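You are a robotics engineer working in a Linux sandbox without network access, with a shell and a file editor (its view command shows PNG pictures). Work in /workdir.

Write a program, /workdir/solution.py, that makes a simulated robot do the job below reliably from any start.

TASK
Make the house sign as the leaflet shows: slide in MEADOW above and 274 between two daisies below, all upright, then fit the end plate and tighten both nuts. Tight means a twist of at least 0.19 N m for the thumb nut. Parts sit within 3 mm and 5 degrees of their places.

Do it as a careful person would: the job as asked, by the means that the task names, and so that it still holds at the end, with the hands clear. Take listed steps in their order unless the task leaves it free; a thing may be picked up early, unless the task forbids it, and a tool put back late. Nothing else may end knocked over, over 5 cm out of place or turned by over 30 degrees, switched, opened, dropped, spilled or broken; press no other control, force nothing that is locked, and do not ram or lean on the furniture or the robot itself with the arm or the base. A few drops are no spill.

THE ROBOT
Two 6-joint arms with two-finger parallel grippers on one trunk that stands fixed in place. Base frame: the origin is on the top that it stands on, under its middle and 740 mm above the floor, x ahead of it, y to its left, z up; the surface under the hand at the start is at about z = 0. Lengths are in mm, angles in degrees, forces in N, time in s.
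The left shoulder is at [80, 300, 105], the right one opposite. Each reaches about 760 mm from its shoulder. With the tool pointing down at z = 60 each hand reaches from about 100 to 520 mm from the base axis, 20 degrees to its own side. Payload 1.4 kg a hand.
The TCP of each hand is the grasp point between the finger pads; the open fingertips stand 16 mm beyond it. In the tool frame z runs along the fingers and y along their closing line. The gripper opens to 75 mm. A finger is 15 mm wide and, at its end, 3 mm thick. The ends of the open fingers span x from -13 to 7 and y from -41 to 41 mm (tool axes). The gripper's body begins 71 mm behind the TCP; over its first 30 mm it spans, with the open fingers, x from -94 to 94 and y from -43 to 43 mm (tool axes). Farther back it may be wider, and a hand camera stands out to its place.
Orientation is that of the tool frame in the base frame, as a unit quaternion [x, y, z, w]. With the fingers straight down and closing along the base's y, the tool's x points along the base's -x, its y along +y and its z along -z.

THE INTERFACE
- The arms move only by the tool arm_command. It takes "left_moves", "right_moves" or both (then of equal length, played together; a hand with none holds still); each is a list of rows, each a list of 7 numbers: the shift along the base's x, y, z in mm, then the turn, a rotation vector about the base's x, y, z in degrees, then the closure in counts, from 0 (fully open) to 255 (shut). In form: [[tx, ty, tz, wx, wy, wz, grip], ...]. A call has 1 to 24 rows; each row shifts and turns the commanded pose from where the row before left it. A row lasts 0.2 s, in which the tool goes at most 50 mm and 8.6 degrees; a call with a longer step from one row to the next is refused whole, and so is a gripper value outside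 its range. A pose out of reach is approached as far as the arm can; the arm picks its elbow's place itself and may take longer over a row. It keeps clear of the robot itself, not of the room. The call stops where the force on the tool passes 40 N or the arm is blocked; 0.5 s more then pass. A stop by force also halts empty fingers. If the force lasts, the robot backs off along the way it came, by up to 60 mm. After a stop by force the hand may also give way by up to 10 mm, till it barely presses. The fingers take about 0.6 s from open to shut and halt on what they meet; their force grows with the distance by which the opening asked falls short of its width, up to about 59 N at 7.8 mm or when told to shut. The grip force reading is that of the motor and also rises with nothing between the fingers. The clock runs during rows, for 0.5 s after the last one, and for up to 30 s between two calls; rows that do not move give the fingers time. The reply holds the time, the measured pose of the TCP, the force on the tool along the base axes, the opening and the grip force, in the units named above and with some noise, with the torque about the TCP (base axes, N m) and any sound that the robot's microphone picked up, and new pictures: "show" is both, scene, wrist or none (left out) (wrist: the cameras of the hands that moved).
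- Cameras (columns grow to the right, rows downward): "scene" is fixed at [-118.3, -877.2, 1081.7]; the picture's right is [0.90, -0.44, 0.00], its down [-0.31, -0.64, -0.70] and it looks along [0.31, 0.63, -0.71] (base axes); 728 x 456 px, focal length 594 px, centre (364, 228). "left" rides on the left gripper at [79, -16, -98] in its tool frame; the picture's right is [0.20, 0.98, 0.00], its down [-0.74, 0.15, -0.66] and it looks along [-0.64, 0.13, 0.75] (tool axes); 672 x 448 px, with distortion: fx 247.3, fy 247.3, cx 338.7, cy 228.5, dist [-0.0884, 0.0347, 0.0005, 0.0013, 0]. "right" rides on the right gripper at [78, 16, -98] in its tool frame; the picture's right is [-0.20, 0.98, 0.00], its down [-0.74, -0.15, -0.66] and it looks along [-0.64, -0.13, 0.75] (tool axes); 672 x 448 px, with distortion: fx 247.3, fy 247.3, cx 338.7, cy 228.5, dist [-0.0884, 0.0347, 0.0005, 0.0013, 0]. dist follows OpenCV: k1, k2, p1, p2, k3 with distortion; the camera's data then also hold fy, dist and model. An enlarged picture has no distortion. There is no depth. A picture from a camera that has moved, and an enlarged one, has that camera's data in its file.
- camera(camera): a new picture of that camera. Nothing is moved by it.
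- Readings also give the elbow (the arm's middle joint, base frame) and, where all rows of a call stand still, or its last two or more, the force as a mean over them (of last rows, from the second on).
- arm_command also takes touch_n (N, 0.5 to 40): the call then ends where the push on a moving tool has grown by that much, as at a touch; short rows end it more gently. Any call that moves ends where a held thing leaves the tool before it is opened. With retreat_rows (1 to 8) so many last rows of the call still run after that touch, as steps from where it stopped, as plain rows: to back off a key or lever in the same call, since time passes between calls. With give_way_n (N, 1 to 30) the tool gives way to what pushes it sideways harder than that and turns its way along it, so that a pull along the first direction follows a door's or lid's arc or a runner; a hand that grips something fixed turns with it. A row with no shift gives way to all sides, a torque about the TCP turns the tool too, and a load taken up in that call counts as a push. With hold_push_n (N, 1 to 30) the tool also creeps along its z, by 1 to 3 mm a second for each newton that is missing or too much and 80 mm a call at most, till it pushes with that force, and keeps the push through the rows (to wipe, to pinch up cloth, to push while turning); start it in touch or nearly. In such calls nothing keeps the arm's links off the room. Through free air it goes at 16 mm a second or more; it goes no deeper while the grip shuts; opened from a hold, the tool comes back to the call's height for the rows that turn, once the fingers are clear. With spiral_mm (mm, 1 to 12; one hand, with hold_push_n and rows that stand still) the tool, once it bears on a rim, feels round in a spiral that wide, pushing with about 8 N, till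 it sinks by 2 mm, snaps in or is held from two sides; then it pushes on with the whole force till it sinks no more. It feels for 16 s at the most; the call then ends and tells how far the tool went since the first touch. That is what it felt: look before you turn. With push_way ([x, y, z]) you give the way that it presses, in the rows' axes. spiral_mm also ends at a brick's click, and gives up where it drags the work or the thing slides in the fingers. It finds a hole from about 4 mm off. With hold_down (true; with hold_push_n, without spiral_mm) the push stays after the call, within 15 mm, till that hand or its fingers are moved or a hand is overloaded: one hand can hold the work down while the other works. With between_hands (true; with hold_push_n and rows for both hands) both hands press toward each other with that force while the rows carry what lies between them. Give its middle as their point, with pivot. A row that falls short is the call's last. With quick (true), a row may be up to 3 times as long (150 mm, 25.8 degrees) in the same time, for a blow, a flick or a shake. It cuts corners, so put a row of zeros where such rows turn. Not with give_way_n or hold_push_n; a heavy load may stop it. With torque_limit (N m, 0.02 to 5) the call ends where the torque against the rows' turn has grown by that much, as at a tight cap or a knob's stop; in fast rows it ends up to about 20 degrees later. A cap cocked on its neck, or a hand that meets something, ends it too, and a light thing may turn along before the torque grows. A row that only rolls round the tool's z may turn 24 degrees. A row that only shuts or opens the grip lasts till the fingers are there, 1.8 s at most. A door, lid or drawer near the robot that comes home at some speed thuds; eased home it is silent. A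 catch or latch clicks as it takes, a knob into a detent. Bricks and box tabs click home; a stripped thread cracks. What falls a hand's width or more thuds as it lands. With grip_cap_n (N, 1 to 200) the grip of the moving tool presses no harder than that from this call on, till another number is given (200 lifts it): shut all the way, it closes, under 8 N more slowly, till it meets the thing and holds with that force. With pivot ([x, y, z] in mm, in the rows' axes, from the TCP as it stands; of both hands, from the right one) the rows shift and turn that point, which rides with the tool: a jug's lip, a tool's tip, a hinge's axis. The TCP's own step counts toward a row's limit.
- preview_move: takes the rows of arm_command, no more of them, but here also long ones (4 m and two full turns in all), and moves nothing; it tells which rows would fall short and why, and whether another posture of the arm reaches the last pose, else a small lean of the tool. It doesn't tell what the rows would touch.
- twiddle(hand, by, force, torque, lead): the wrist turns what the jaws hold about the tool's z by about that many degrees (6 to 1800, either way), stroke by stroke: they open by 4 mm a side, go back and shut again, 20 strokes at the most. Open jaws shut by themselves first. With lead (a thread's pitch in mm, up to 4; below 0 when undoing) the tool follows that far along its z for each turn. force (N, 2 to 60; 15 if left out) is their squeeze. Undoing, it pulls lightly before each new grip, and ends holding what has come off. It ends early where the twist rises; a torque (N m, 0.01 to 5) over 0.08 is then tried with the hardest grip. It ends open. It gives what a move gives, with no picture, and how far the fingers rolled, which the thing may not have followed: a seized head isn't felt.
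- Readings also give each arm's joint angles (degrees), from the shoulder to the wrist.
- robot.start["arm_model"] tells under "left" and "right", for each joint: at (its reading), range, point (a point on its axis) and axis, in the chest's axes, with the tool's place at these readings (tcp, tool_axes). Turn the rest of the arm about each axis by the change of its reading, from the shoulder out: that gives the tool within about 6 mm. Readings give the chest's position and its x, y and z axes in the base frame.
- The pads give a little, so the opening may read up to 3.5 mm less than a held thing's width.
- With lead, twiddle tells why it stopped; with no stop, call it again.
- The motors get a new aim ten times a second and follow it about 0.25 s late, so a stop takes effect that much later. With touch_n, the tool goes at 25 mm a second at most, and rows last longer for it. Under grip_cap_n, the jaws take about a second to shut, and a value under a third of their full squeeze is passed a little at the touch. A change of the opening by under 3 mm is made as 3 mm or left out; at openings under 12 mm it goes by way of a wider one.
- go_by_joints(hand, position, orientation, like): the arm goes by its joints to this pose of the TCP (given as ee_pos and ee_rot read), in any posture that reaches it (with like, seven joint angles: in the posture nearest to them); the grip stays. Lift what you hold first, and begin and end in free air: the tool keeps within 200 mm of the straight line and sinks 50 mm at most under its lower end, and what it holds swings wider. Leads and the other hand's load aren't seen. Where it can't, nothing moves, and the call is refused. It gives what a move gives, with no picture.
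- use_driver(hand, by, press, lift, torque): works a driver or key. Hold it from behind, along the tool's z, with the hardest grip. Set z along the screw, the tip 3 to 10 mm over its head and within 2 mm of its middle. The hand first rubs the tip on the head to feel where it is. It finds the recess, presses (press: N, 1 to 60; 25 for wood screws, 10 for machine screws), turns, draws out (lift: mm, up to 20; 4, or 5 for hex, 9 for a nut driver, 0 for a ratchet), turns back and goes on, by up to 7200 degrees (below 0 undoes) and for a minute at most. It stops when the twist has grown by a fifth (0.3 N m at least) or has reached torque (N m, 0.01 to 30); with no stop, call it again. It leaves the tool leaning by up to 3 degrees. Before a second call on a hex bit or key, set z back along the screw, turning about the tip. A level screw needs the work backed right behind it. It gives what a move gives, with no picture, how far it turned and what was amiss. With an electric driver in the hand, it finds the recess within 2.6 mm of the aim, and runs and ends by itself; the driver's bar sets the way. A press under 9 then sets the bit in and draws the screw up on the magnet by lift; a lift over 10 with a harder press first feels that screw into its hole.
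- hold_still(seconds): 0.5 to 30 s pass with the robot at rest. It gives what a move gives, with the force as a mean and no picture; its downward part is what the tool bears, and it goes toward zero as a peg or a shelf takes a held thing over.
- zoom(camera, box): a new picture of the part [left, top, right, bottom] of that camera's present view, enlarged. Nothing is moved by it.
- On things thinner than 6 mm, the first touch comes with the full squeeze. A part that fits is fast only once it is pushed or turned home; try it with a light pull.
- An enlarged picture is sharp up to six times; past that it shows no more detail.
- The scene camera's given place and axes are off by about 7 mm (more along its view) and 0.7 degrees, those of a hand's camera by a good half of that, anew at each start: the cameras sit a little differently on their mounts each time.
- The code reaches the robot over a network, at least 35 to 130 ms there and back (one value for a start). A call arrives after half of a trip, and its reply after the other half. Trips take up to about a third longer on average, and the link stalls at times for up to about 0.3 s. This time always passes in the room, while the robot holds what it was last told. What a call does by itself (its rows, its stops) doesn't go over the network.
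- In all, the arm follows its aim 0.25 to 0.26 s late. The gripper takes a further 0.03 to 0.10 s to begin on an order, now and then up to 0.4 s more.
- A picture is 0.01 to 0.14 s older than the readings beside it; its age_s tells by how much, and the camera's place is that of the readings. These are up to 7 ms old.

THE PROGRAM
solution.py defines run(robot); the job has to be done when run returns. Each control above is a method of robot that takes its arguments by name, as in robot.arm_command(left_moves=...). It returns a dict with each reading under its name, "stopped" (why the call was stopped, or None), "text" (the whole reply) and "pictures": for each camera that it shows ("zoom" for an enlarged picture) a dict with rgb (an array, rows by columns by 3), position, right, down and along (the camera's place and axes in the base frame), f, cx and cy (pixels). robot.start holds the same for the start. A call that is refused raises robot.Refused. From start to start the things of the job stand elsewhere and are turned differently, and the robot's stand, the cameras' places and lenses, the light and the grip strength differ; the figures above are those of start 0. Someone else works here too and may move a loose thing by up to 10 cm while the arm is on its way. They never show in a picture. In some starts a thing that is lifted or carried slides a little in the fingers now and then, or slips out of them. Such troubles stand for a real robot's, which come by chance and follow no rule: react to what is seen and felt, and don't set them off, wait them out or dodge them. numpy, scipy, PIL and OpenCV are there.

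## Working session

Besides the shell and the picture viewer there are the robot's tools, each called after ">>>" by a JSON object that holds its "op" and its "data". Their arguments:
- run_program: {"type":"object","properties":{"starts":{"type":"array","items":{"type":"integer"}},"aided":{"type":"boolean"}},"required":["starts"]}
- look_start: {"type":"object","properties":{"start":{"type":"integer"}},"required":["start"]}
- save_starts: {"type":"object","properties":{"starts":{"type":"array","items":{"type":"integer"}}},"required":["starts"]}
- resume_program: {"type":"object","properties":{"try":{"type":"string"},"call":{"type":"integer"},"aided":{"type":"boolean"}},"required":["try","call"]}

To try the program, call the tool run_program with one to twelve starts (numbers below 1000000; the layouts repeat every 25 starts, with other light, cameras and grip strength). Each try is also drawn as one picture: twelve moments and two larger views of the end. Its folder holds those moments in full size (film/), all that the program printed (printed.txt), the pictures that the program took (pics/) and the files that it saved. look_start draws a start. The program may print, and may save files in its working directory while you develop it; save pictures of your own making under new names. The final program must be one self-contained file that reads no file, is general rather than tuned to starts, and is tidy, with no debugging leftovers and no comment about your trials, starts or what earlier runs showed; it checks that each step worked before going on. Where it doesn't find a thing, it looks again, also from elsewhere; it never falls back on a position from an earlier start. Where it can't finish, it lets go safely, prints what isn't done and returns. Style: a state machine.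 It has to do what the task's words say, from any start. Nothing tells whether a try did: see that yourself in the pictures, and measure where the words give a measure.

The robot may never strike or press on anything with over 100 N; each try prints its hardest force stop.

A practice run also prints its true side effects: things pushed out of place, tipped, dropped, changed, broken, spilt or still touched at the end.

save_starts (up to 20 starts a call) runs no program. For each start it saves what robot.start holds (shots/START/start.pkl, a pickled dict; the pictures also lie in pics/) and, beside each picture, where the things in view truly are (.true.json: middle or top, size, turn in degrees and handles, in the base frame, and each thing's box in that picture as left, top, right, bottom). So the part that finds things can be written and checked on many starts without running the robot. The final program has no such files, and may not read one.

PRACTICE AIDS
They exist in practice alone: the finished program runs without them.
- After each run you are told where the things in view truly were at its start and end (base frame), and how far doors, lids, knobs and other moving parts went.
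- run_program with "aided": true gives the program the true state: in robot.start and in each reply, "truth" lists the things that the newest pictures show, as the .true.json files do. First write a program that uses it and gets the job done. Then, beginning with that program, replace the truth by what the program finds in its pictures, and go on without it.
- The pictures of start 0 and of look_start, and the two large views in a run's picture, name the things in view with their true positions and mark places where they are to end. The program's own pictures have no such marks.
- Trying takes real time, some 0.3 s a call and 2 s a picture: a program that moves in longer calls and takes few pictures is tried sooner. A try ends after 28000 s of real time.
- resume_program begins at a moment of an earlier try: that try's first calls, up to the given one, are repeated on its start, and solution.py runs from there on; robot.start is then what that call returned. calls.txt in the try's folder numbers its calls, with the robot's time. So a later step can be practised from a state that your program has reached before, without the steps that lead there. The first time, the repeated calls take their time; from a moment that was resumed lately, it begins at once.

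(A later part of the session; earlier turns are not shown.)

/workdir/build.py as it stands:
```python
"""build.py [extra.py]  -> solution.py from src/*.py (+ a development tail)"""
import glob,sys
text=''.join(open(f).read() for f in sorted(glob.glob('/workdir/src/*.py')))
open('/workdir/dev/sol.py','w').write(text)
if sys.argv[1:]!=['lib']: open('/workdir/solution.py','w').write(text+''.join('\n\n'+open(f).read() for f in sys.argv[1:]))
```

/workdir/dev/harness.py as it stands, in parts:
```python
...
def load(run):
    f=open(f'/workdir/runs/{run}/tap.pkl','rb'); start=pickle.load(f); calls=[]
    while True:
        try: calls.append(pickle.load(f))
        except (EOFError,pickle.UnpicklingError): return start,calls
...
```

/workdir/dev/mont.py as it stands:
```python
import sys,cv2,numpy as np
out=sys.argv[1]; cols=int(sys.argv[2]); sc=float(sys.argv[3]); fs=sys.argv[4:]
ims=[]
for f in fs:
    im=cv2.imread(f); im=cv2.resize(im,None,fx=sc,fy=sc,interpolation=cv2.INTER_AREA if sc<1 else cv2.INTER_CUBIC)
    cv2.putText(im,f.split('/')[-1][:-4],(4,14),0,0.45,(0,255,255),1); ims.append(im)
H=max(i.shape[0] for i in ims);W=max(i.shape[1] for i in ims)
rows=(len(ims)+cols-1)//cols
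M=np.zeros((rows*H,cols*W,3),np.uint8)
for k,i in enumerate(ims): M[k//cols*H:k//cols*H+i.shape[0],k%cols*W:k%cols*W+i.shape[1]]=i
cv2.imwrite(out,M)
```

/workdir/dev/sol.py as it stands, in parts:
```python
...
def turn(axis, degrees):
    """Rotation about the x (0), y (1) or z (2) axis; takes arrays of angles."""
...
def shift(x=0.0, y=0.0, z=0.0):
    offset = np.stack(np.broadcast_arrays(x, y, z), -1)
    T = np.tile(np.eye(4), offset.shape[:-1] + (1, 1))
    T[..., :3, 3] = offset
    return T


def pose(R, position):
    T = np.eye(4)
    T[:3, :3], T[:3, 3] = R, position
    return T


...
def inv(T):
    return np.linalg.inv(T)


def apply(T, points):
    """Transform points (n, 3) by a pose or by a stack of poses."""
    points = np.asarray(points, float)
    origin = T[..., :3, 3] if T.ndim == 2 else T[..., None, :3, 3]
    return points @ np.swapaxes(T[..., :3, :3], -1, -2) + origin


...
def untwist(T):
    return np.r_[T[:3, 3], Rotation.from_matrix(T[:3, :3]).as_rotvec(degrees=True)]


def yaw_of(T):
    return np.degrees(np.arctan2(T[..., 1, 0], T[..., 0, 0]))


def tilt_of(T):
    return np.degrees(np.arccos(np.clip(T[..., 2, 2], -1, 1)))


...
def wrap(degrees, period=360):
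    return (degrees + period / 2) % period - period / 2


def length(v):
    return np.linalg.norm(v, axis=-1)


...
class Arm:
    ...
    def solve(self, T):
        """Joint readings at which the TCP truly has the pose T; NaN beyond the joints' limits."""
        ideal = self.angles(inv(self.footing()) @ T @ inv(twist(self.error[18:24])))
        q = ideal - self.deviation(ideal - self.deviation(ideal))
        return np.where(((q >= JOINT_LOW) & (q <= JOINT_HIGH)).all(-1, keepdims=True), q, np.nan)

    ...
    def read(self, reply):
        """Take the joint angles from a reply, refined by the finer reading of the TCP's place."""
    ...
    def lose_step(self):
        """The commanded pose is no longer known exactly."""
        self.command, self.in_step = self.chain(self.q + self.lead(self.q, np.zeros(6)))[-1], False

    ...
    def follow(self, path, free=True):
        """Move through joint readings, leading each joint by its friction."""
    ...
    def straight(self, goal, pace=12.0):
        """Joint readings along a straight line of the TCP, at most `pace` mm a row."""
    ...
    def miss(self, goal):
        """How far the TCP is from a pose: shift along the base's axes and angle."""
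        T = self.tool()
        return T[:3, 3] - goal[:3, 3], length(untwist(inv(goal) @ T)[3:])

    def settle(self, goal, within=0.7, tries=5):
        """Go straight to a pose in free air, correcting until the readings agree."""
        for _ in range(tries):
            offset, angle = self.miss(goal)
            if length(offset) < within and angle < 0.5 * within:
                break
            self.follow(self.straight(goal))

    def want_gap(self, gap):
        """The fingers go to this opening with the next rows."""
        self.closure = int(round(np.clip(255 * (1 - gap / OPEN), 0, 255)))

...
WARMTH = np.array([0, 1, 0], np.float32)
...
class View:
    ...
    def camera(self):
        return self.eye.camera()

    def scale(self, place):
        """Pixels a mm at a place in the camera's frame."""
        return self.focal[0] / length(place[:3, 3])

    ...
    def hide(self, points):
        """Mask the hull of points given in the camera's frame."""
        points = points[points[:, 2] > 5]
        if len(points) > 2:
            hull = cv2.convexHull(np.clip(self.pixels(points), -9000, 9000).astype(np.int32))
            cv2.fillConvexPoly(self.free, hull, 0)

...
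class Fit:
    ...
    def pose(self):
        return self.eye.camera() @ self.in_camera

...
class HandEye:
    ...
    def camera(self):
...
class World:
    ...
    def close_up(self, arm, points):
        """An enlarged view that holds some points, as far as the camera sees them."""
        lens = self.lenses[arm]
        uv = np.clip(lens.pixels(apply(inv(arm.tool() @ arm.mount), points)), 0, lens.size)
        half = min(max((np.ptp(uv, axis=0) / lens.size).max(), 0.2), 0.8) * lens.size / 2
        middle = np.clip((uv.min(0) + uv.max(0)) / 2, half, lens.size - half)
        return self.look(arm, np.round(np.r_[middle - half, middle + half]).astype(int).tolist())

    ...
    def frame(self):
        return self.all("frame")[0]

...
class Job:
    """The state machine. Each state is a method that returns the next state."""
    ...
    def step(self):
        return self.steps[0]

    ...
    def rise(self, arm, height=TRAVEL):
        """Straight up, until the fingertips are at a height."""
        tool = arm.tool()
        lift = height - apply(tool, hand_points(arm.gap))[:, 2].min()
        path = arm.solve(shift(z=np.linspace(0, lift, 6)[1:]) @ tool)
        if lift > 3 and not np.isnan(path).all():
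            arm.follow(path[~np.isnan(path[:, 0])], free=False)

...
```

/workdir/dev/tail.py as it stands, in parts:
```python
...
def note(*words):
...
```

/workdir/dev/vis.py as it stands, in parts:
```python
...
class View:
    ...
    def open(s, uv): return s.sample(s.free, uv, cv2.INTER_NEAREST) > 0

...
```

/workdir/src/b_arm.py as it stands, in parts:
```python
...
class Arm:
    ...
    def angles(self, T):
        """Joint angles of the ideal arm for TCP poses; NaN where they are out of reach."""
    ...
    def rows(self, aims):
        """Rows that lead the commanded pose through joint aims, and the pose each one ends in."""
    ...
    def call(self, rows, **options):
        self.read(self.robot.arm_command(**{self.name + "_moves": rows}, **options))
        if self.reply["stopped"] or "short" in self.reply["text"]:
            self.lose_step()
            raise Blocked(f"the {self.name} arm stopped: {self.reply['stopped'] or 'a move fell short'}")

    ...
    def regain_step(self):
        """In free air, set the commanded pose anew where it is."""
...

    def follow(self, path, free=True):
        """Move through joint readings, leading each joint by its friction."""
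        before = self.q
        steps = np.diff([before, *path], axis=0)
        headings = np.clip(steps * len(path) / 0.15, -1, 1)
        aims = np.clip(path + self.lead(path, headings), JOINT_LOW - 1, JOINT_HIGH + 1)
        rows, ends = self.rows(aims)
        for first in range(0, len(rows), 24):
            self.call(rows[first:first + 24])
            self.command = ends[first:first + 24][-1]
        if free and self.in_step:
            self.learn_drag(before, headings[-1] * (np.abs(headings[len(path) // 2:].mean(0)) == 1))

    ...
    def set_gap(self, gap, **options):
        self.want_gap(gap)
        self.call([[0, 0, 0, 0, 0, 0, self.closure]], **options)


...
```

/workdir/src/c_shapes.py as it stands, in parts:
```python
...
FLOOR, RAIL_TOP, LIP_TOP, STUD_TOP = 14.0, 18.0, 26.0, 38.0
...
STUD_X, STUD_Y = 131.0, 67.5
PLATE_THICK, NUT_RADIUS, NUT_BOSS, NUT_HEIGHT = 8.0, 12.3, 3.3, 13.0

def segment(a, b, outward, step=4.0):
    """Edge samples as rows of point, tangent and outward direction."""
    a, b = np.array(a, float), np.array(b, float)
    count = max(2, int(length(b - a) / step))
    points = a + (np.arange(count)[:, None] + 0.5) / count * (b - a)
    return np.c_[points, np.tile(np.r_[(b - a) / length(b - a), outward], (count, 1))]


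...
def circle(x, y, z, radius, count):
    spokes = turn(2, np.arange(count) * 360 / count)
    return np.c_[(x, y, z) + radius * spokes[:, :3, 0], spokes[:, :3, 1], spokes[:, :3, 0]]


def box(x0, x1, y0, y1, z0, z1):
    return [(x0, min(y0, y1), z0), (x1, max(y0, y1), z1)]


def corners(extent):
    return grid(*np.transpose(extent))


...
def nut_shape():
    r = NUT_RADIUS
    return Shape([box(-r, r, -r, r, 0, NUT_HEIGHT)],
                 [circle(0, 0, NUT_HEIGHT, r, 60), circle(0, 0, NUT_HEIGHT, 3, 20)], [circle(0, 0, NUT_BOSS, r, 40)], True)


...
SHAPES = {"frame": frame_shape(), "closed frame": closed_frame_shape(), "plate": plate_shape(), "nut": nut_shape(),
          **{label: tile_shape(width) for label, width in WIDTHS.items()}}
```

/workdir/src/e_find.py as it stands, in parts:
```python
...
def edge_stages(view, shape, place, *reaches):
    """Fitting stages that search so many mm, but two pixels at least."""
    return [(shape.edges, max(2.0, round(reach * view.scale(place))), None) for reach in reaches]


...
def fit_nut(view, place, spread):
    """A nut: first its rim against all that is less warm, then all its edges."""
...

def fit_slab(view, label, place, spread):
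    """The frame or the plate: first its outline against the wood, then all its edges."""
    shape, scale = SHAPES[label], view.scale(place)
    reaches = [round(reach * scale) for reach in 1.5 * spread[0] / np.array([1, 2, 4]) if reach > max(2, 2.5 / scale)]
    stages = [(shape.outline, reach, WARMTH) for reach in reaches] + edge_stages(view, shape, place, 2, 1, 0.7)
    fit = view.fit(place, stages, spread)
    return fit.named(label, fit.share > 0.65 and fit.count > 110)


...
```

```bash
cd /workdir; r=$(ls -d runs/* | tail -1); tail -n +12 $r/log.txt; grep "twiddle\|spiral" $r/tap.txt
```

```text
hold v002 0.93/55
slid [ 1.7 -0.6  2.  -0.7 -0.4  0. ]
closed v003 0.81/261 [ 0.1  0.3  0.9  0.1  0.1 -0.1]
over v004 [-0.1 -0.3  2.6] 0.18 23.70 [337.0, -50.0, 28.0]/92.0/0 [484.0, 224.0, 7.0]/137.0/0 [406.0, -48.0, 48.0]/-5.0/1
down -1 [ 0.3  0.4 -0.7] 0.12 [2.1, 2.6, 1.5]
down v005 [ 0.3  0.4 -0.7] 0.12 23.70 [337.0, -50.0, 28.0]/92.0/0 [484.0, 224.0, 7.0]/137.0/0 [407.0, -48.0, 45.0]/-5.0/1
spiral {'stopped': None, 'time_s': 774.4, 'the right tool went since the first touch': [0.3, 0.3, 0.1]}
felt v006 [ 0.8  0.4 -2.2] 2.46 23.70 [337.0, -50.0, 28.0]/92.0/0 [484.0, 224.0, 7.0]/137.0/0 [407.0, -47.0, 45.0]/-6.0/2
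twiddle [36.  49.  53.4 77.6  1.1  4.8] {'stopped': None, 'time_s': 782.1, 'fingers rolled': 90.0, 'strokes': 2}
nut v007 [ -0.2  -0.4 -12.6] 89.20 36.60 [337.0, -50.0, 28.0]/92.0/0 [484.0, 224.0, 7.0]/137.0/0 [403.0, -60.0, 38.0]/17.0/90
twiddle [35.5 48.9 53.7 77.3  0.2  4.7] {'stopped': 'the jaws are shut, and hold nothing', 'time_s': 791.7, 'fingers rolled': 0.0, 'strokes': 0}
nut v008 [  0.2  -1.3 -13. ] 89.55 14.40 [337.0, -50.0, 28.0]/92.0/0 [484.0, 224.0, 7.0]/137.0/0 [399.0, -56.0, 38.0]/28.0/89
end v009 [-1.  -1.6  0.6] 89.55 36.30 [337.0, -49.0, 28.0]/92.0/0 [484.0, 224.0, 7.0]/137.0/0 [399.0, -56.0, 38.0]/30.0/90
501 arm_command {'right_moves': 2, 'hold_push_n': 8, 'spiral_mm': 4} t=774.4 real=25.5 stop=None right joints allow a turn about the tool's z of: [200.0, -30.0] | the right tool went since the first touch: [0.3, 0.3, 0.1]
504 twiddle {'hand': 'right', 'by': 90, 'lead': 1.0, 'torque': 0.3} t=782.1 real=12.5 stop=None fingers rolled: 90.0 | strokes: 2
507 twiddle {'hand': 'right', 'by': 360, 'lead': 1.0, 'torque': 0.3} t=791.7 real=14.3 stop=the jaws are shut, and hold nothing fingers rolled: 0.0 | strokes: 0 | stopped: the jaws are shut, and hold nothing
```

```bash
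cd /workdir; d=runs/018_start18/dbg; python dev/mont.py tmp/m.png 3 0.55 $d/v004*.jpg $d/v005*.jpg $d/v006*.jpg $d/v007*.jpg $d/v008*.jpg $d/v009*.jpg; python - <<'E'
import sys; sys.path.insert(0,'/workdir/dev')
from harness import load
s,c=load('018_start18')
for n,k,r in c:
    if n=='twiddle' or 'spiral_mm' in k: print(n,k); print('\n'.join(l for l in r['text'].split('\n') if not l.startswith(('left_','chest'))))
E
```

```text
arm_command {'right_moves': [[0, 0, 0, 0, 0, 0, 255], [0, 0, 0, 0, 0, 0, 255]], 'hold_push_n': 8, 'spiral_mm': 4}
time_s: 774.4
right_ee_pos: [406.4, -49.7, 53.2]
right_ee_rot: [0.866, -0.501, 0.014, 0.003]
right_wrist_force: [-0.1, 0.2, 8.1]
right_mean force: [-1.46, 0.0, 8.22]
right_moment: [-0.01, 0.06, 0.0]
right_finger_gap: 23.7
right_grasp_force: 52.2
right_joint angles: [42.2, 37.9, 0.0, 70.6, 71.3, 91.6, -77.7]
right_elbow: [195.4, -178.2, 313.1]
right joints allow a turn about the tool's z of: [200.0, -30.0]
the right tool went since the first touch: [0.3, 0.3, 0.1]
twiddle {'hand': 'right', 'by': 90, 'lead': 1.0, 'torque': 0.3}
time_s: 782.1
right_ee_pos: [405.8, -48.2, 43.9]
right_ee_rot: [-0.269, 0.963, -0.009, 0.003]
right_wrist_force: [0.1, -1.0, 5.4]
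right_mean force: [-0.56, -0.97, 5.07]
right_moment: [0.07, 0.03, -0.01]
right_finger_gap: 36.6
right_grasp_force: 0.1
right_joint angles: [36.0, 49.0, 0.0, 53.4, 77.6, 91.1, 4.8]
right_elbow: [237.1, -171.1, 277.9]
fingers rolled: 90.0
strokes: 2
twiddle {'hand': 'right', 'by': 360, 'lead': 1.0, 'torque': 0.3}
time_s: 791.7
right_ee_pos: [406.2, -49.0, 43.5]
right_ee_rot: [-0.266, 0.964, -0.002, 0.001]
right_wrist_force: [1.5, -0.7, 3.4]
right_mean force: [0.72, -0.66, 3.87]
right_moment: [0.09, 0.07, -0.03]
right_finger_gap: 14.4
right_grasp_force: 14.9
right_joint angles: [35.5, 48.9, 0.0, 53.7, 77.3, 90.2, 4.7]
right_elbow: [238.0, -173.0, 279.0]
fingers rolled: 0.0
strokes: 0
stopped: the jaws are shut, and hold nothing
```

View /workdir/tmp/m.png

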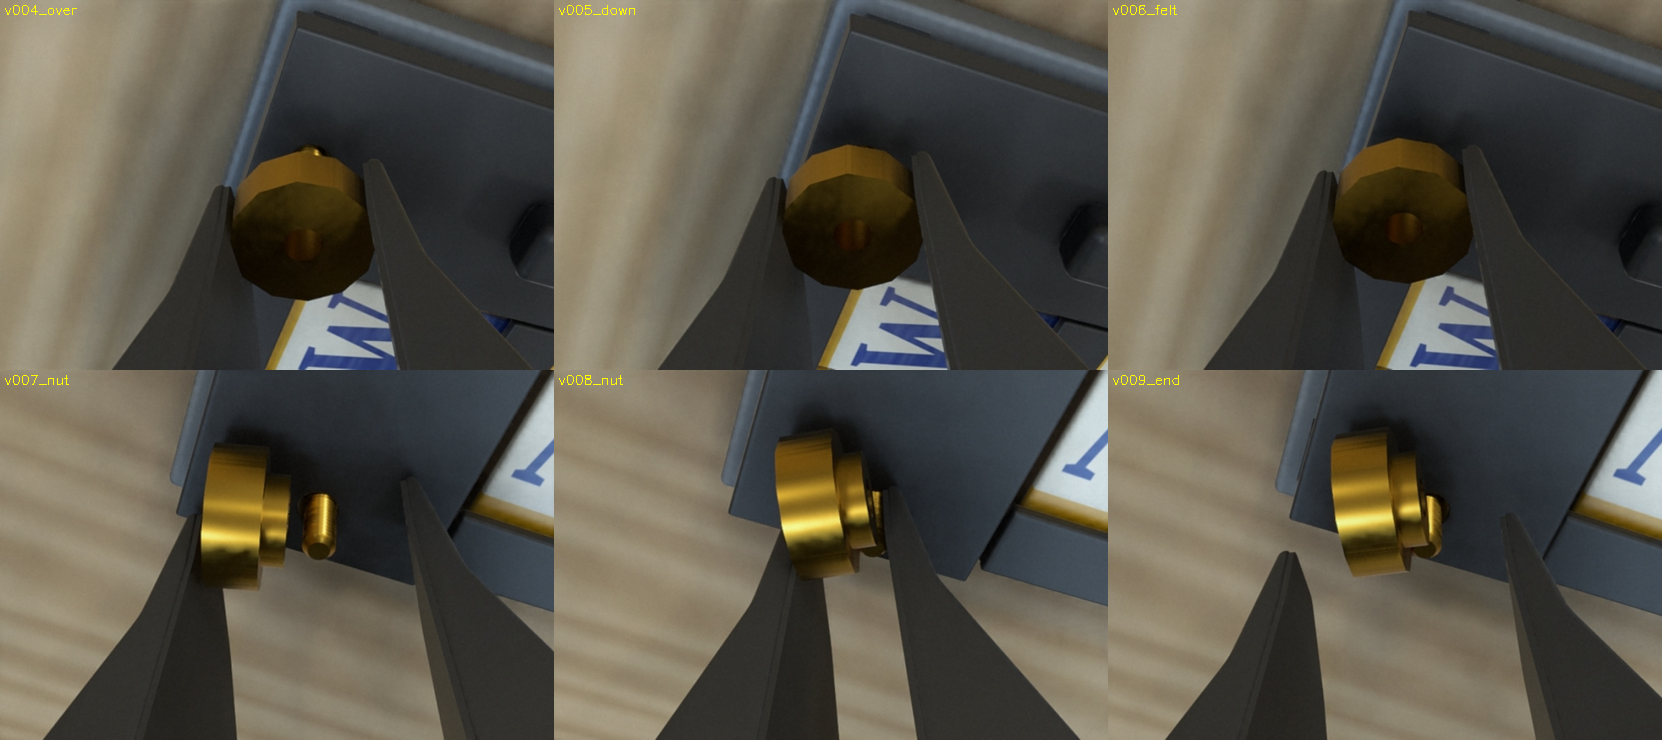

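```bash
cd /workdir
python - <<'E'
p='src/c_shapes.py'; s=open(p).read()
s=s.replace("8.0, 12.3, 3.3, 13.0","8.0, 12.2, 4.0, 13.0").replace("circle(0, 0, NUT_HEIGHT, 3, 20)","circle(0, 0, NUT_HEIGHT, 3.3, 20)")
open(p,'w').write(s)
p='src/e_find.py'; s=open(p).read()
s=s.replace('''def fit_slab(''','''def fit_stud(view, place):
    """The outline of a stud whose axis is near the z axis of a place."""
    def outline(eye):
        side = np.cross(Z, eye) / length(eye[:2])
        shoulder = circle(0, 0, STUD_TOP - 1.2, 3, 36)
        flanks = [segment(3 * k * side + 29 * Z, 3 * k * side + 36 * Z, k * side, 0.7) for k in (1, -1)]
        return np.vstack([shoulder[shoulder[:, 6:] @ eye < 0], *flanks])
    stages = [(outline, max(2.0, round(reach * view.scale(place))), -WARMTH) for reach in (2.5, 1.5)]
    return view.fit(place, stages + [(outline, 2.0, None)], (2, 2, 0.01, 0.01, 0.01, 0.01))


def fit_slab(''')
open(p,'w').write(s)
E
cat > dev/x21.py <<'E'
def truth(job):
    job.robot.camera(camera='scene')
    t=job.robot.truth; things=t if isinstance(t,list) else t['things']
    return ' '.join(f"{k['centre']}/{k['yaw']}/{k['tilt']}" for k in things if 'nut' in k['name'] and k['centre'][2]>10)
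def see(self,word,stud=None):
    grip, arm = self.grip, self.grip.arm
    at=self.world.frame.pose@self.step.laid
    view=self.world.close_up(arm,apply(at,corners(box(-35,35,-35,35,-20,30))))
    expected = inv(arm.mount) @ inv(grip.hold)
    nut=fit_nut(view,expected,(2,2,2,2,2)); 
    view.hide(apply(nut.in_camera, np.vstack([circle(0,0,z,13.5,12)[:,:3] for z in (4,13)])))
    fit=fit_slab(view,'closed frame',inv(view.camera)@self.world.frame.pose,(3,3,3,.3,.3,1)) or view.fit(inv(view.camera)@self.world.frame.pose,edge_stages(view,SHAPES['closed frame'],inv(view.camera)@at,3,2,1,.7),(3,3,3,.3,.3,1))
    fits=[nut,fit]
    if stud is None:
        sf=fit_stud(view,fit.in_camera@shift(*self.step.laid[:2,3])); fits.append(sf)
        stud=(inv(fit.in_camera)@sf.in_camera)[:3,3]
    local=inv(fit.in_camera); top=apply(local@nut.in_camera,[[0,0,13]])[0]; eye=local[:3,3]
    ray=eye+(top-eye)*(eye[2]-51)/(eye[2]-top[2])
    note(word,view,fits,'nut',(local@nut.in_camera)[:3,3]-stud,'ray',(ray-stud)[:2],'tilt',tilt_of(local@nut.in_camera),'camz',eye[2],'hold',untwist(grip.hold@arm.mount@nut.in_camera),'fr',untwist(inv(self.world.frame.pose)@fit.pose)[:3],truth(self),arm.reply[arm.name+'_wrist_force'],arm.gap)
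    return nut,fit,stud,(ray-stud)[:2]
def start_nut(self):
    grip, arm = self.grip, self.grip.arm
    spin = turn(2, yaw_of(inv(self.world.frame.pose) @ self.target))
    arm.follow(arm.straight(shift(z=9)@arm.tool()))
    nut,fit,stud,_=see(self,'high'); note('stud',stud)
    grip.hold=inv(arm.mount@nut.in_camera)
    grip.hold=turn(2,0)@grip.hold
    tool = fit.pose @ shift(stud[0],stud[1],STUD_TOP) @ spin @ grip.hold
    for k in range(3):
        arm.settle(shift(z=3) @ tool, within=0.6)
        if k==0: see(self,'over',stud)
        arm.follow(arm.straight(shift(z=-4) @ tool, pace=2), free=False)
        note("down", *arm.miss(tool))
        nut,fit,_,off=see(self,'touch',stud)
        if length(off)<0.6 or k==2: break
        tool=shift(*(arm.miss(tool)[0][:2]-fit.pose[:2,:2]@off))@tool
    axis=shift(*(tool@inv(grip.hold))[:2,3])
    def at(a,z): return axis@shift(z=z)@turn(2,-a)@inv(axis)@tool
    for a0,a1 in ((0,60),(60,120),(120,180)):
        arm.follow(arm.solve(np.array([at(a,-5) for a in np.linspace(a0,a1,9)[1:]])),free=False)
        note('turned',a1,*arm.miss(at(a1,0)))
        see(self,'turn',stud)
    arm.follow(arm.straight(at(180,6),pace=2),free=False)
    note('pull',*arm.miss(at(180,0))); see(self,'pull',stud)
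Job.start_nut=start_nut
E
python build.py dev/tail.py dev/x21.py
```

```text
(no output)
```

>>> {"op": "resume_program", "data": {"try": "016_start18", "call": 484, "aided": true}}

```text
start 18: the program ran to its end; ended at 777 s after 42 calls; force stops 0; side effects: sign nut1 is still touched; picture: runs/019_start18/film.png
truly, at the start (base frame, mm): slate sign frame middle [333.0, 82.0, 19.0], turned -88.0 degrees; letter m tile middle [309.0, -172.0, 4.0], turned 117.0 degrees; letter e tile middle [268.0, 461.0, 4.0], turned 109.0 degrees; letter a tile middle [439.0, 288.0, 4.0], turned -95.0 degrees; letter d tile middle [119.0, 21.0, 4.0], turned 76.0 degrees; letter o tile middle [295.0, 348.0, 4.0], turned -37.0 degrees; letter w tile middle [429.0, -258.0, 4.0], turned -73.0 degrees; daisy tile middle [508.0, 504.0, 4.0], turned -111.0 degrees; number two tile middle [135.0, 148.0, 4.0], turned -126.0 degrees; number seven tile middle [552.0, 392.0, 4.0], turned 85.0 degrees; number four tile middle [200.0, -180.0, 4.0], turned 79.0 degrees; daisy tile middle [542.0, -189.0, 4.0], turned -56.0 degrees; end plate middle [479.0, 110.0, 10.0], turned -3.0 degrees; thumb nut middle [484.0, 224.0, 7.0], turned 137.0 degrees; thumb nut middle [398.0, -114.0, 7.0], turned -85.0 degrees; number five tile middle [369.0, 430.0, 4.0], turned -94.0 degrees
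truly, at the end (base frame, mm): slate sign frame middle [333.0, 82.0, 19.0], turned -88.0 degrees; letter m tile middle [364.0, 171.0, 18.0], turned -88.0 degrees; letter e tile middle [365.0, 137.0, 18.0], turned -88.0 degrees; letter a tile middle [366.0, 102.0, 18.0], turned -88.0 degrees; letter d tile middle [367.0, 67.0, 18.0], turned -88.0 degrees; letter o tile middle [368.0, 32.0, 18.0], turned -88.0 degrees; letter w tile middle [370.0, -3.0, 18.0], turned -88.0 degrees; daisy tile middle [304.0, -2.0, 18.0], turned -88.0 degrees; number two tile middle [299.0, 124.0, 18.0], turned -88.0 degrees; number seven tile middle [300.0, 82.0, 18.0], turned -88.0 degrees; number four tile middle [302.0, 40.0, 18.0], turned -88.0 degrees; daisy tile middle [297.0, 166.0, 18.0], turned -88.0 degrees; end plate middle [337.0, -50.0, 28.0], turned 92.0 degrees; thumb nut middle [484.0, 224.0, 7.0], turned 137.0 degrees; thumb nut middle [405.0, -47.0, 38.0], turned -180.0 degrees; number five tile middle [369.0, 430.0, 4.0], turned -94.0 degrees
```

```bash
cd /workdir; r=$(ls -d runs/* | tail -1); tail -n +11 $r/log.txt
```

```text
-- start_nut nut #492 16s
high v002 0.97/60 0.78/169 0.96/25 nut [ 0.5  1.5 59.4] ray [-14.5  -3.6] tilt 0.14 camz 182.92 hold [ 0.3  0.7 -0.8 -0.2  0.4 -0. ] fr [1.2 0.2 0.3] [406.0, -47.0, 65.0]/-5.0/1 [-2.3, -3.0, -1.7] 23.70
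stud [131.   66.3  -0. ]
over v003 0.92/56 0.80/165 nut [ 1.  -0.6 41.1] ray [-1.2 -1.3] tilt 0.41 camz 165.05 hold [ 0.  -0.1 -0.1  0.   0.  -0. ] fr [0.7 0.5 0.6] [404.0, -47.0, 46.0]/-5.0/1 [0.2, -0.5, -0.7] 23.70
down [-0.   0.4 -4.3] 0.16
touch v004 0.89/55 0.77/160 nut [ 0.7  0.  33.6] ray [3.8 0.9] tilt 0.60 camz 157.38 hold [ 0.1 -0.1 -0.2 -0.   0.3 -0. ] fr [ 0.2 -0.6  0.5] [405.0, -47.0, 38.0]/-5.0/0 [-1.2, -0.8, -1.1] 23.70
down [0.1 0.9 1.9] 0.72
touch v005 0.92/57 0.85/178 nut [-3.6 -0.1 40. ] ray [-5.1 -0.8] tilt 1.19 camz 164.35 hold [-0.1 -0.  -0.3 -0.3  0.4 -0. ] fr [-0.2 -0.2  0. ] [404.0, -42.0, 45.0]/-4.0/1 [1.4, 1.9, 4.7] 23.70
down [-0.1  1.   1.6] 0.29
touch v006 0.85/53 0.76/155 nut [-0.5 -0.8 39.8] ray [-1.8 -1.4] tilt 0.81 camz 163.72 hold [-0.1 -0.  -0.3 -0.1  0.5  0. ] fr [0.8 1.  0.1] [404.0, -45.0, 45.0]/-4.0/1 [0.9, -0.2, 3.8] 23.70
turned 60 [ 0.5 -0.  -3.9] 0.30
turn v007 0.85/53 0.87/111 nut [ 0.4  0.3 33.9] ray [ 2.6 -1.8] tilt 0.18 camz 157.86 hold [ 0.  -0.  -0.5 -0.  -0.1 -0. ] fr [1.  0.5 0.1] [405.0, -47.0, 38.0]/-62.0/0 [0.3, 0.5, 0.1] 23.30
turned 120 [ 0.7  0.2 -4. ] 0.52
turn v008 0.90/56 0.93/82 nut [-0.9  1.3 33.7] ray [-1.5 -1.8] tilt 0.23 camz 157.35 hold [-0.  -0.1 -0.6  0.2  0.   0. ] fr [ 1.8 -0.1  0.5] [405.0, -47.0, 38.0]/-121.0/0 [3.8, 2.5, 0.7] 23.30
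turned 180 [ 0.9  0.1 -4.5] 0.53
turn v009 0.93/57 0.60/62 nut [ 2.7  2.2 28. ] ray [-4.2 -0.4] tilt 0.72 camz 152.09 hold [-0.  -0.  -0.6  0.4  0.  -0. ] fr [-1.8 -0.2  5. ] [405.0, -47.0, 38.0]/180.0/0 [2.9, 1.2, 0.2] 23.30
pull [-0.3  0.7 -4.2] 0.53
pull v010 0.87/53 0.60/62 nut [ 2.2  1.7 29.5] ray [-3.8 -0.1] tilt 0.48 camz 153.44 hold [ 0.  -0.1 -0.6  0.4  0.1 -0. ] fr [-1.5 -1.7  3.9] [405.0, -47.0, 38.0]/-180.0/0 [-3.6, -1.7, -7.4] 22.90
```

```bash
cd /workdir
sed -i 's/8.0, 12.2, 4.0, 13.0/8.0, 12.33, 4.0, 13.0/' src/c_shapes.py
python - <<'E'
p='dev/x21.py'; s=open(p).read()
s=s[:s.index("    for k in range(3):")]+'''
    arm.settle(shift(z=3) @ tool, within=0.6)
    see(self,'over',stud)
    for z in (-4,-7,-10):
        arm.follow(arm.straight(shift(z=z) @ tool, pace=2), free=False)
        note("down", z,*arm.miss(tool))
        see(self,'touch',stud)
    axis=shift(*(tool@inv(grip.hold))[:2,3])
    def at(a,z): return axis@shift(z=z)@turn(2,-a)@inv(axis)@tool
    arm.follow(arm.solve(np.array([at(a,-9) for a in np.linspace(0,90,13)[1:]])),free=False)
    z=arm.miss(at(90,0))[0][2]
    note('turned',*arm.miss(at(90,0))); see(self,'turn',stud)
    arm.follow(arm.straight(at(90,z+6),pace=2),free=False)
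    note('pull',*arm.miss(at(90,0))); see(self,'pull',stud)
    arm.follow(arm.straight(at(90,z),pace=2),free=False)
    for by in (360,1800,1800):
        reply = self.robot.twiddle(hand=arm.name, by=by, lead=1.0, torque=0.3)
        arm.read(reply); arm.lose_step()
        note("twiddle", arm.q,*arm.miss(tool), {k: v for k, v in reply.items() if not k.startswith(("left", "right", "chest", "text", "pic", "truth"))})
        see(self,'tw',stud)
        if reply['stopped']: break
    arm.want_gap(40); self.rise(arm)
Job.start_nut=start_nut
'''
open(p,'w').write(s)
E
python build.py dev/tail.py dev/x21.py
```

```text
(no output)
```

>>> {"op": "resume_program", "data": {"try": "016_start18", "call": 484, "aided": true}}

```text
start 18: the program ran to its end; ended at 882 s after 37 calls; force stops 0; side effects: none; picture: runs/020_start18/film.png
truly, at the start (base frame, mm): slate sign frame middle [333.0, 82.0, 19.0], turned -88.0 degrees; letter m tile middle [309.0, -172.0, 4.0], turned 117.0 degrees; letter e tile middle [268.0, 461.0, 4.0], turned 109.0 degrees; letter a tile middle [439.0, 288.0, 4.0], turned -95.0 degrees; letter d tile middle [119.0, 21.0, 4.0], turned 76.0 degrees; letter o tile middle [295.0, 348.0, 4.0], turned -37.0 degrees; letter w tile middle [429.0, -258.0, 4.0], turned -73.0 degrees; daisy tile middle [508.0, 504.0, 4.0], turned -111.0 degrees; number two tile middle [135.0, 148.0, 4.0], turned -126.0 degrees; number seven tile middle [552.0, 392.0, 4.0], turned 85.0 degrees; number four tile middle [200.0, -180.0, 4.0], turned 79.0 degrees; daisy tile middle [542.0, -189.0, 4.0], turned -56.0 degrees; end plate middle [479.0, 110.0, 10.0], turned -3.0 degrees; thumb nut middle [484.0, 224.0, 7.0], turned 137.0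 degrees; thumb nut middle [398.0, -114.0, 7.0], turned -85.0 degrees; number five tile middle [369.0, 430.0, 4.0], turned -94.0 degrees
truly, at the end (base frame, mm): slate sign frame middle [333.0, 81.0, 19.0], turned -88.0 degrees; letter m tile middle [364.0, 171.0, 18.0], turned -88.0 degrees; letter e tile middle [365.0, 136.0, 18.0], turned -88.0 degrees; letter a tile middle [367.0, 101.0, 18.0], turned -88.0 degrees; letter d tile middle [367.0, 66.0, 18.0], turned -88.0 degrees; letter o tile middle [369.0, 32.0, 18.0], turned -88.0 degrees; letter w tile middle [370.0, -3.0, 18.0], turned -88.0 degrees; daisy tile middle [304.0, -2.0, 18.0], turned -88.0 degrees; number two tile middle [299.0, 123.0, 18.0], turned -88.0 degrees; number seven tile middle [301.0, 81.0, 18.0], turned -88.0 degrees; number four tile middle [302.0, 40.0, 18.0], turned -88.0 degrees; daisy tile middle [297.0, 165.0, 18.0], turned -88.0 degrees; end plate middle [337.0, -49.0, 28.0], turned 92.0 degrees; thumb nut middle [484.0, 224.0, 7.0], turned 137.0 degrees; thumb nut middle [405.0, -47.0, 38.0], turned 109.0 degrees; number five tile middle [369.0, 430.0, 4.0], turned -94.0 degrees
```

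```bash
cd /workdir; r=$(ls -d runs/* | tail -1); tail -n +11 $r/log.txt; grep twiddle $r/tap.txt
```

```text
-- start_nut nut #492 17s
high v002 1.00/59 0.74/154 0.83/29 nut [ 0.2  0.8 60.5] ray [-16.1  -4.5] tilt 0.46 camz 182.80 hold [ 0.8  0.2  0.5 -0.1  0.5 -0. ] fr [1.1 0.6 0.6] [406.0, -47.0, 66.0]/-5.0/0 [0.1, -0.1, -0.6] 23.70
stud [130.7  66.2   0. ]
over v003 0.85/50 0.81/175 nut [-0.1 -0.1 41.5] ray [-2.7 -1. ] tilt 0.45 camz 163.83 hold [-0.   0.   0.  -0.   0.2 -0. ] fr [0.6 0.7 0.7] [405.0, -46.0, 47.0]/-5.0/1 [0.0, 1.1, -0.4] 23.70
down -4 [ 0.2 -0.2 -3.5] 0.14
touch v004 0.90/53 0.86/184 nut [ 0.5  1.3 34.9] ray [2.7 2.1] tilt 0.18 camz 156.76 hold [ 0.  -0.  -0.  -0.2  0.  -0. ] fr [ 0.5 -0.1  0.1] [405.0, -47.0, 40.0]/-5.0/1 [1.8, 1.1, -0.3] 23.70
down -7 [-1.   1.2 -6. ] 0.20
touch v005 0.97/57 0.75/156 nut [ 0.4 -0.2 33. ] ray [3.9 0.9] tilt 0.62 camz 155.16 hold [-0.1  0.1  0.1  0.1  0.4 -0. ] fr [-0.2 -0.8  0.1] [405.0, -47.0, 38.0]/-5.0/0 [0.6, -0.2, 2.4] 23.70
down -10 [ 0.4 -0.4 -6.1] 0.21
touch v006 0.93/56 0.86/184 nut [ 0.5  1.3 33.3] ray [3.8 2.4] tilt 0.40 camz 155.23 hold [-0.1  0.1  0.1  0.   0.4  0. ] fr [ 0.6  0.3 -0.6] [405.0, -47.0, 38.0]/-5.0/0 [-0.1, 2.9, 4.9] 23.70
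turned [ 0.5 -0.5 -6. ] 0.78
turn v007 0.86/51 0.76/93 nut [-0.1  1.1 33. ] ray [ 1.2 -2.5] tilt 0.20 camz 154.88 hold [ 0.1 -0.1 -0.   0.1  0.2  0. ] fr [1.2 0.7 0.1] [405.0, -47.0, 38.0]/-93.0/0 [1.6, 2.0, -0.5] 23.70
pull [-0.1 -0.1 -5.8] 0.64
pull v008 0.78/46 0.74/88 nut [-0.   1.1 33.2] ray [ 1.  -2.3] tilt 0.45 camz 155.86 hold [ 0.1 -0.   0.1  0.  -0.2  0. ] fr [ 1.1 -0.5  0.2] [405.0, -47.0, 38.0]/-93.0/0 [-2.5, -2.5, -3.0] 23.30
twiddle [29.  37.7 73.  69.8 -2.2 83.9] [  0.4  -2.5 -12.8] 175.09 {'stopped': None, 'time_s': 832.7, 'fingers rolled': 170.0, 'strokes': 4}
tw v009 0.92/88 0.85/94 nut [ 1.7  2.2 30.4] ray [-3.6 -0.2] tilt 1.15 camz 150.06 hold [-1.5  0.4  3.7 -1.  -1.8 -0. ] fr [ 1.2 -1.  -0.7] [405.0, -47.0, 38.0]/109.0/0 [0.0, 1.2, 0.3] 74.40
twiddle [31.3 45.2 60.5 74.3 -1.8 36.9] [  0.4  -6.1 -15.1] 125.98 {'stopped': 'the grip shut on nothing', 'time_s': 880.1, 'fingers rolled': 0.0, 'strokes': 0}
tw v010 0.05/5 0.98/84 nut [ 7.3  3.4 24.8] ray [ 4.6 -6.6] tilt 1.12 camz 146.12 hold [ 0.2  0.2  0.2 -0.1 -0.1  0. ] fr [-0.7 -1.2 -1.1] [405.0, -47.0, 38.0]/109.0/0 [-0.3, 0.3, 2.7] 36.60
515 twiddle {'hand': 'right', 'by': 360, 'lead': 1.0, 'torque': 0.3} t=832.7 real=50.7 stop=None fingers rolled: 170.0 | strokes: 4
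518 twiddle {'hand': 'right', 'by': 1800, 'lead': 1.0, 'torque': 0.3} t=880.1 real=38.8 stop=the grip shut on nothing fingers rolled: 0.0 | strokes: 0 | stopped: the grip shut on nothing
```

```bash
cd /workdir
python - <<'E'
p='src/b_arm.py'; s=open(p).read()
s=s.replace("def follow(self, path, free=True):","def follow(self, path, free=True, **options):").replace("self.call(rows[first:first + 24])","self.call(rows[first:first + 24], **options)")
open(p,'w').write(s)
p='dev/x21.py'; s=open(p).read()
s=s[:s.index("    for z in (-4,-7,-10):")]+'''
    arm.follow(arm.straight(shift(z=-9) @ tool, pace=2), free=False)
    note("down",*arm.miss(tool))
    axis=shift(*(tool@inv(grip.hold))[:2,3])
    def at(a,z): return axis@shift(z=z)@turn(2,-a)@inv(axis)@tool
    def path(a0,a1,z,pace=8): return arm.solve(np.array([at(a,z) for a in np.linspace(a0,a1,int(abs(a1-a0)/pace)+2)[1:]]))
    def rep(word,a):
        T=arm.tool(); note(word,'lag',wrap(yaw_of(T)-yaw_of(at(a,0))),'off',T[:3,3]-tool[:3,3],'j6',(arm.angles(arm.command)-arm.q)[5],'M',arm.reply[arm.name+'_moment'],'F',arm.reply[arm.name+'_wrist_force'],arm.gap,arm.reply[arm.name+'_grasp_force'],truth(self))
    arm.follow(path(0,180,-8),free=False); rep('first',180)
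    for k in range(14):
        arm.set_gap(37); arm.regain_step()
        arm.follow(path(180,0,-9),free=False); rep('back',0)
        arm.set_gap(0,grip_cap_n=20); rep('shut',0)
        try:
            arm.follow(path(0,180,-9),free=False,torque_limit=0.35); rep('fwd',180)
        except Blocked as e:
            note(e); a=-wrap(yaw_of(arm.tool())-yaw_of(tool)+90)+90; rep('stop',a); note('a',a); break
    for d in (0,2,4,6,8,10,13,16):
        b=min(a+d,195)
        arm.follow(arm.solve(np.array([at(b,-9)]*3)),free=False); rep(f'more {d}',b)
    arm.set_gap(40); rep('open',b); self.rise(arm)
Job.start_nut=start_nut
'''
open(p,'w').write(s)
E
python build.py dev/tail.py dev/x21.py
```

```text
(no output)
```

>>> {"op": "resume_program", "data": {"try": "016_start18", "call": 484, "aided": true}}

```text
start 18: the program crashed; ended at 974 s after 127 calls; force stops 0; side effects: sign nut1 is still touched; picture: runs/021_start18/film.png
truly, at the start (base frame, mm): slate sign frame middle [333.0, 82.0, 19.0], turned -88.0 degrees; letter m tile middle [309.0, -172.0, 4.0], turned 117.0 degrees; letter e tile middle [268.0, 461.0, 4.0], turned 109.0 degrees; letter a tile middle [439.0, 288.0, 4.0], turned -95.0 degrees; letter d tile middle [119.0, 21.0, 4.0], turned 76.0 degrees; letter o tile middle [295.0, 348.0, 4.0], turned -37.0 degrees; letter w tile middle [429.0, -258.0, 4.0], turned -73.0 degrees; daisy tile middle [508.0, 504.0, 4.0], turned -111.0 degrees; number two tile middle [135.0, 148.0, 4.0], turned -126.0 degrees; number seven tile middle [552.0, 392.0, 4.0], turned 85.0 degrees; number four tile middle [200.0, -180.0, 4.0], turned 79.0 degrees; daisy tile middle [542.0, -189.0, 4.0], turned -56.0 degrees; end plate middle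 [479.0, 110.0, 10.0], turned -3.0 degrees; thumb nut middle [484.0, 224.0, 7.0], turned 137.0 degrees; thumb nut middle [398.0, -114.0, 7.0], turned -85.0 degrees; number five tile middle [369.0, 430.0, 4.0], turned -94.0 degrees
truly, at the end (base frame, mm): slate sign frame middle [333.0, 82.0, 19.0], turned -88.0 degrees; letter m tile middle [363.0, 171.0, 18.0], turned -88.0 degrees; letter e tile middle [365.0, 136.0, 18.0], turned -88.0 degrees; letter a tile middle [366.0, 101.0, 18.0], turned -88.0 degrees; letter d tile middle [367.0, 67.0, 18.0], turned -88.0 degrees; letter o tile middle [368.0, 32.0, 18.0], turned -88.0 degrees; letter w tile middle [369.0, -3.0, 18.0], turned -88.0 degrees; daisy tile middle [303.0, -2.0, 18.0], turned -88.0 degrees; number two tile middle [298.0, 124.0, 18.0], turned -88.0 degrees; number seven tile middle [300.0, 82.0, 18.0], turned -88.0 degrees; number four tile middle [302.0, 40.0, 18.0], turned -88.0 degrees; daisy tile middle [297.0, 165.0, 18.0], turned -88.0 degrees; end plate middle [337.0, -50.0, 28.0], turned 92.0 degrees; thumb nut middle [484.0, 224.0, 7.0], turned 137.0 degrees; thumb nut middle [404.0, -47.0, 32.0], turned -14.0 degrees; number five tile middle [369.0, 430.0, 4.0], turned -94.0 degrees
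Traceback (most recent call last):
  File "solution.py", line 1676, in run
    experiment(job) if "experiment" in globals() else job.run(job.choose)
                                                      ~~~~~~~^^^^^^^^^^^^
  File "solution.py", line 1333, in run
    state = state()
  File "solution.py", line 1729, in start_nut
    b=min(a+d,195)
          ^
UnboundLocalError: cannot access local variable 'a' where it is not associated with a value
```

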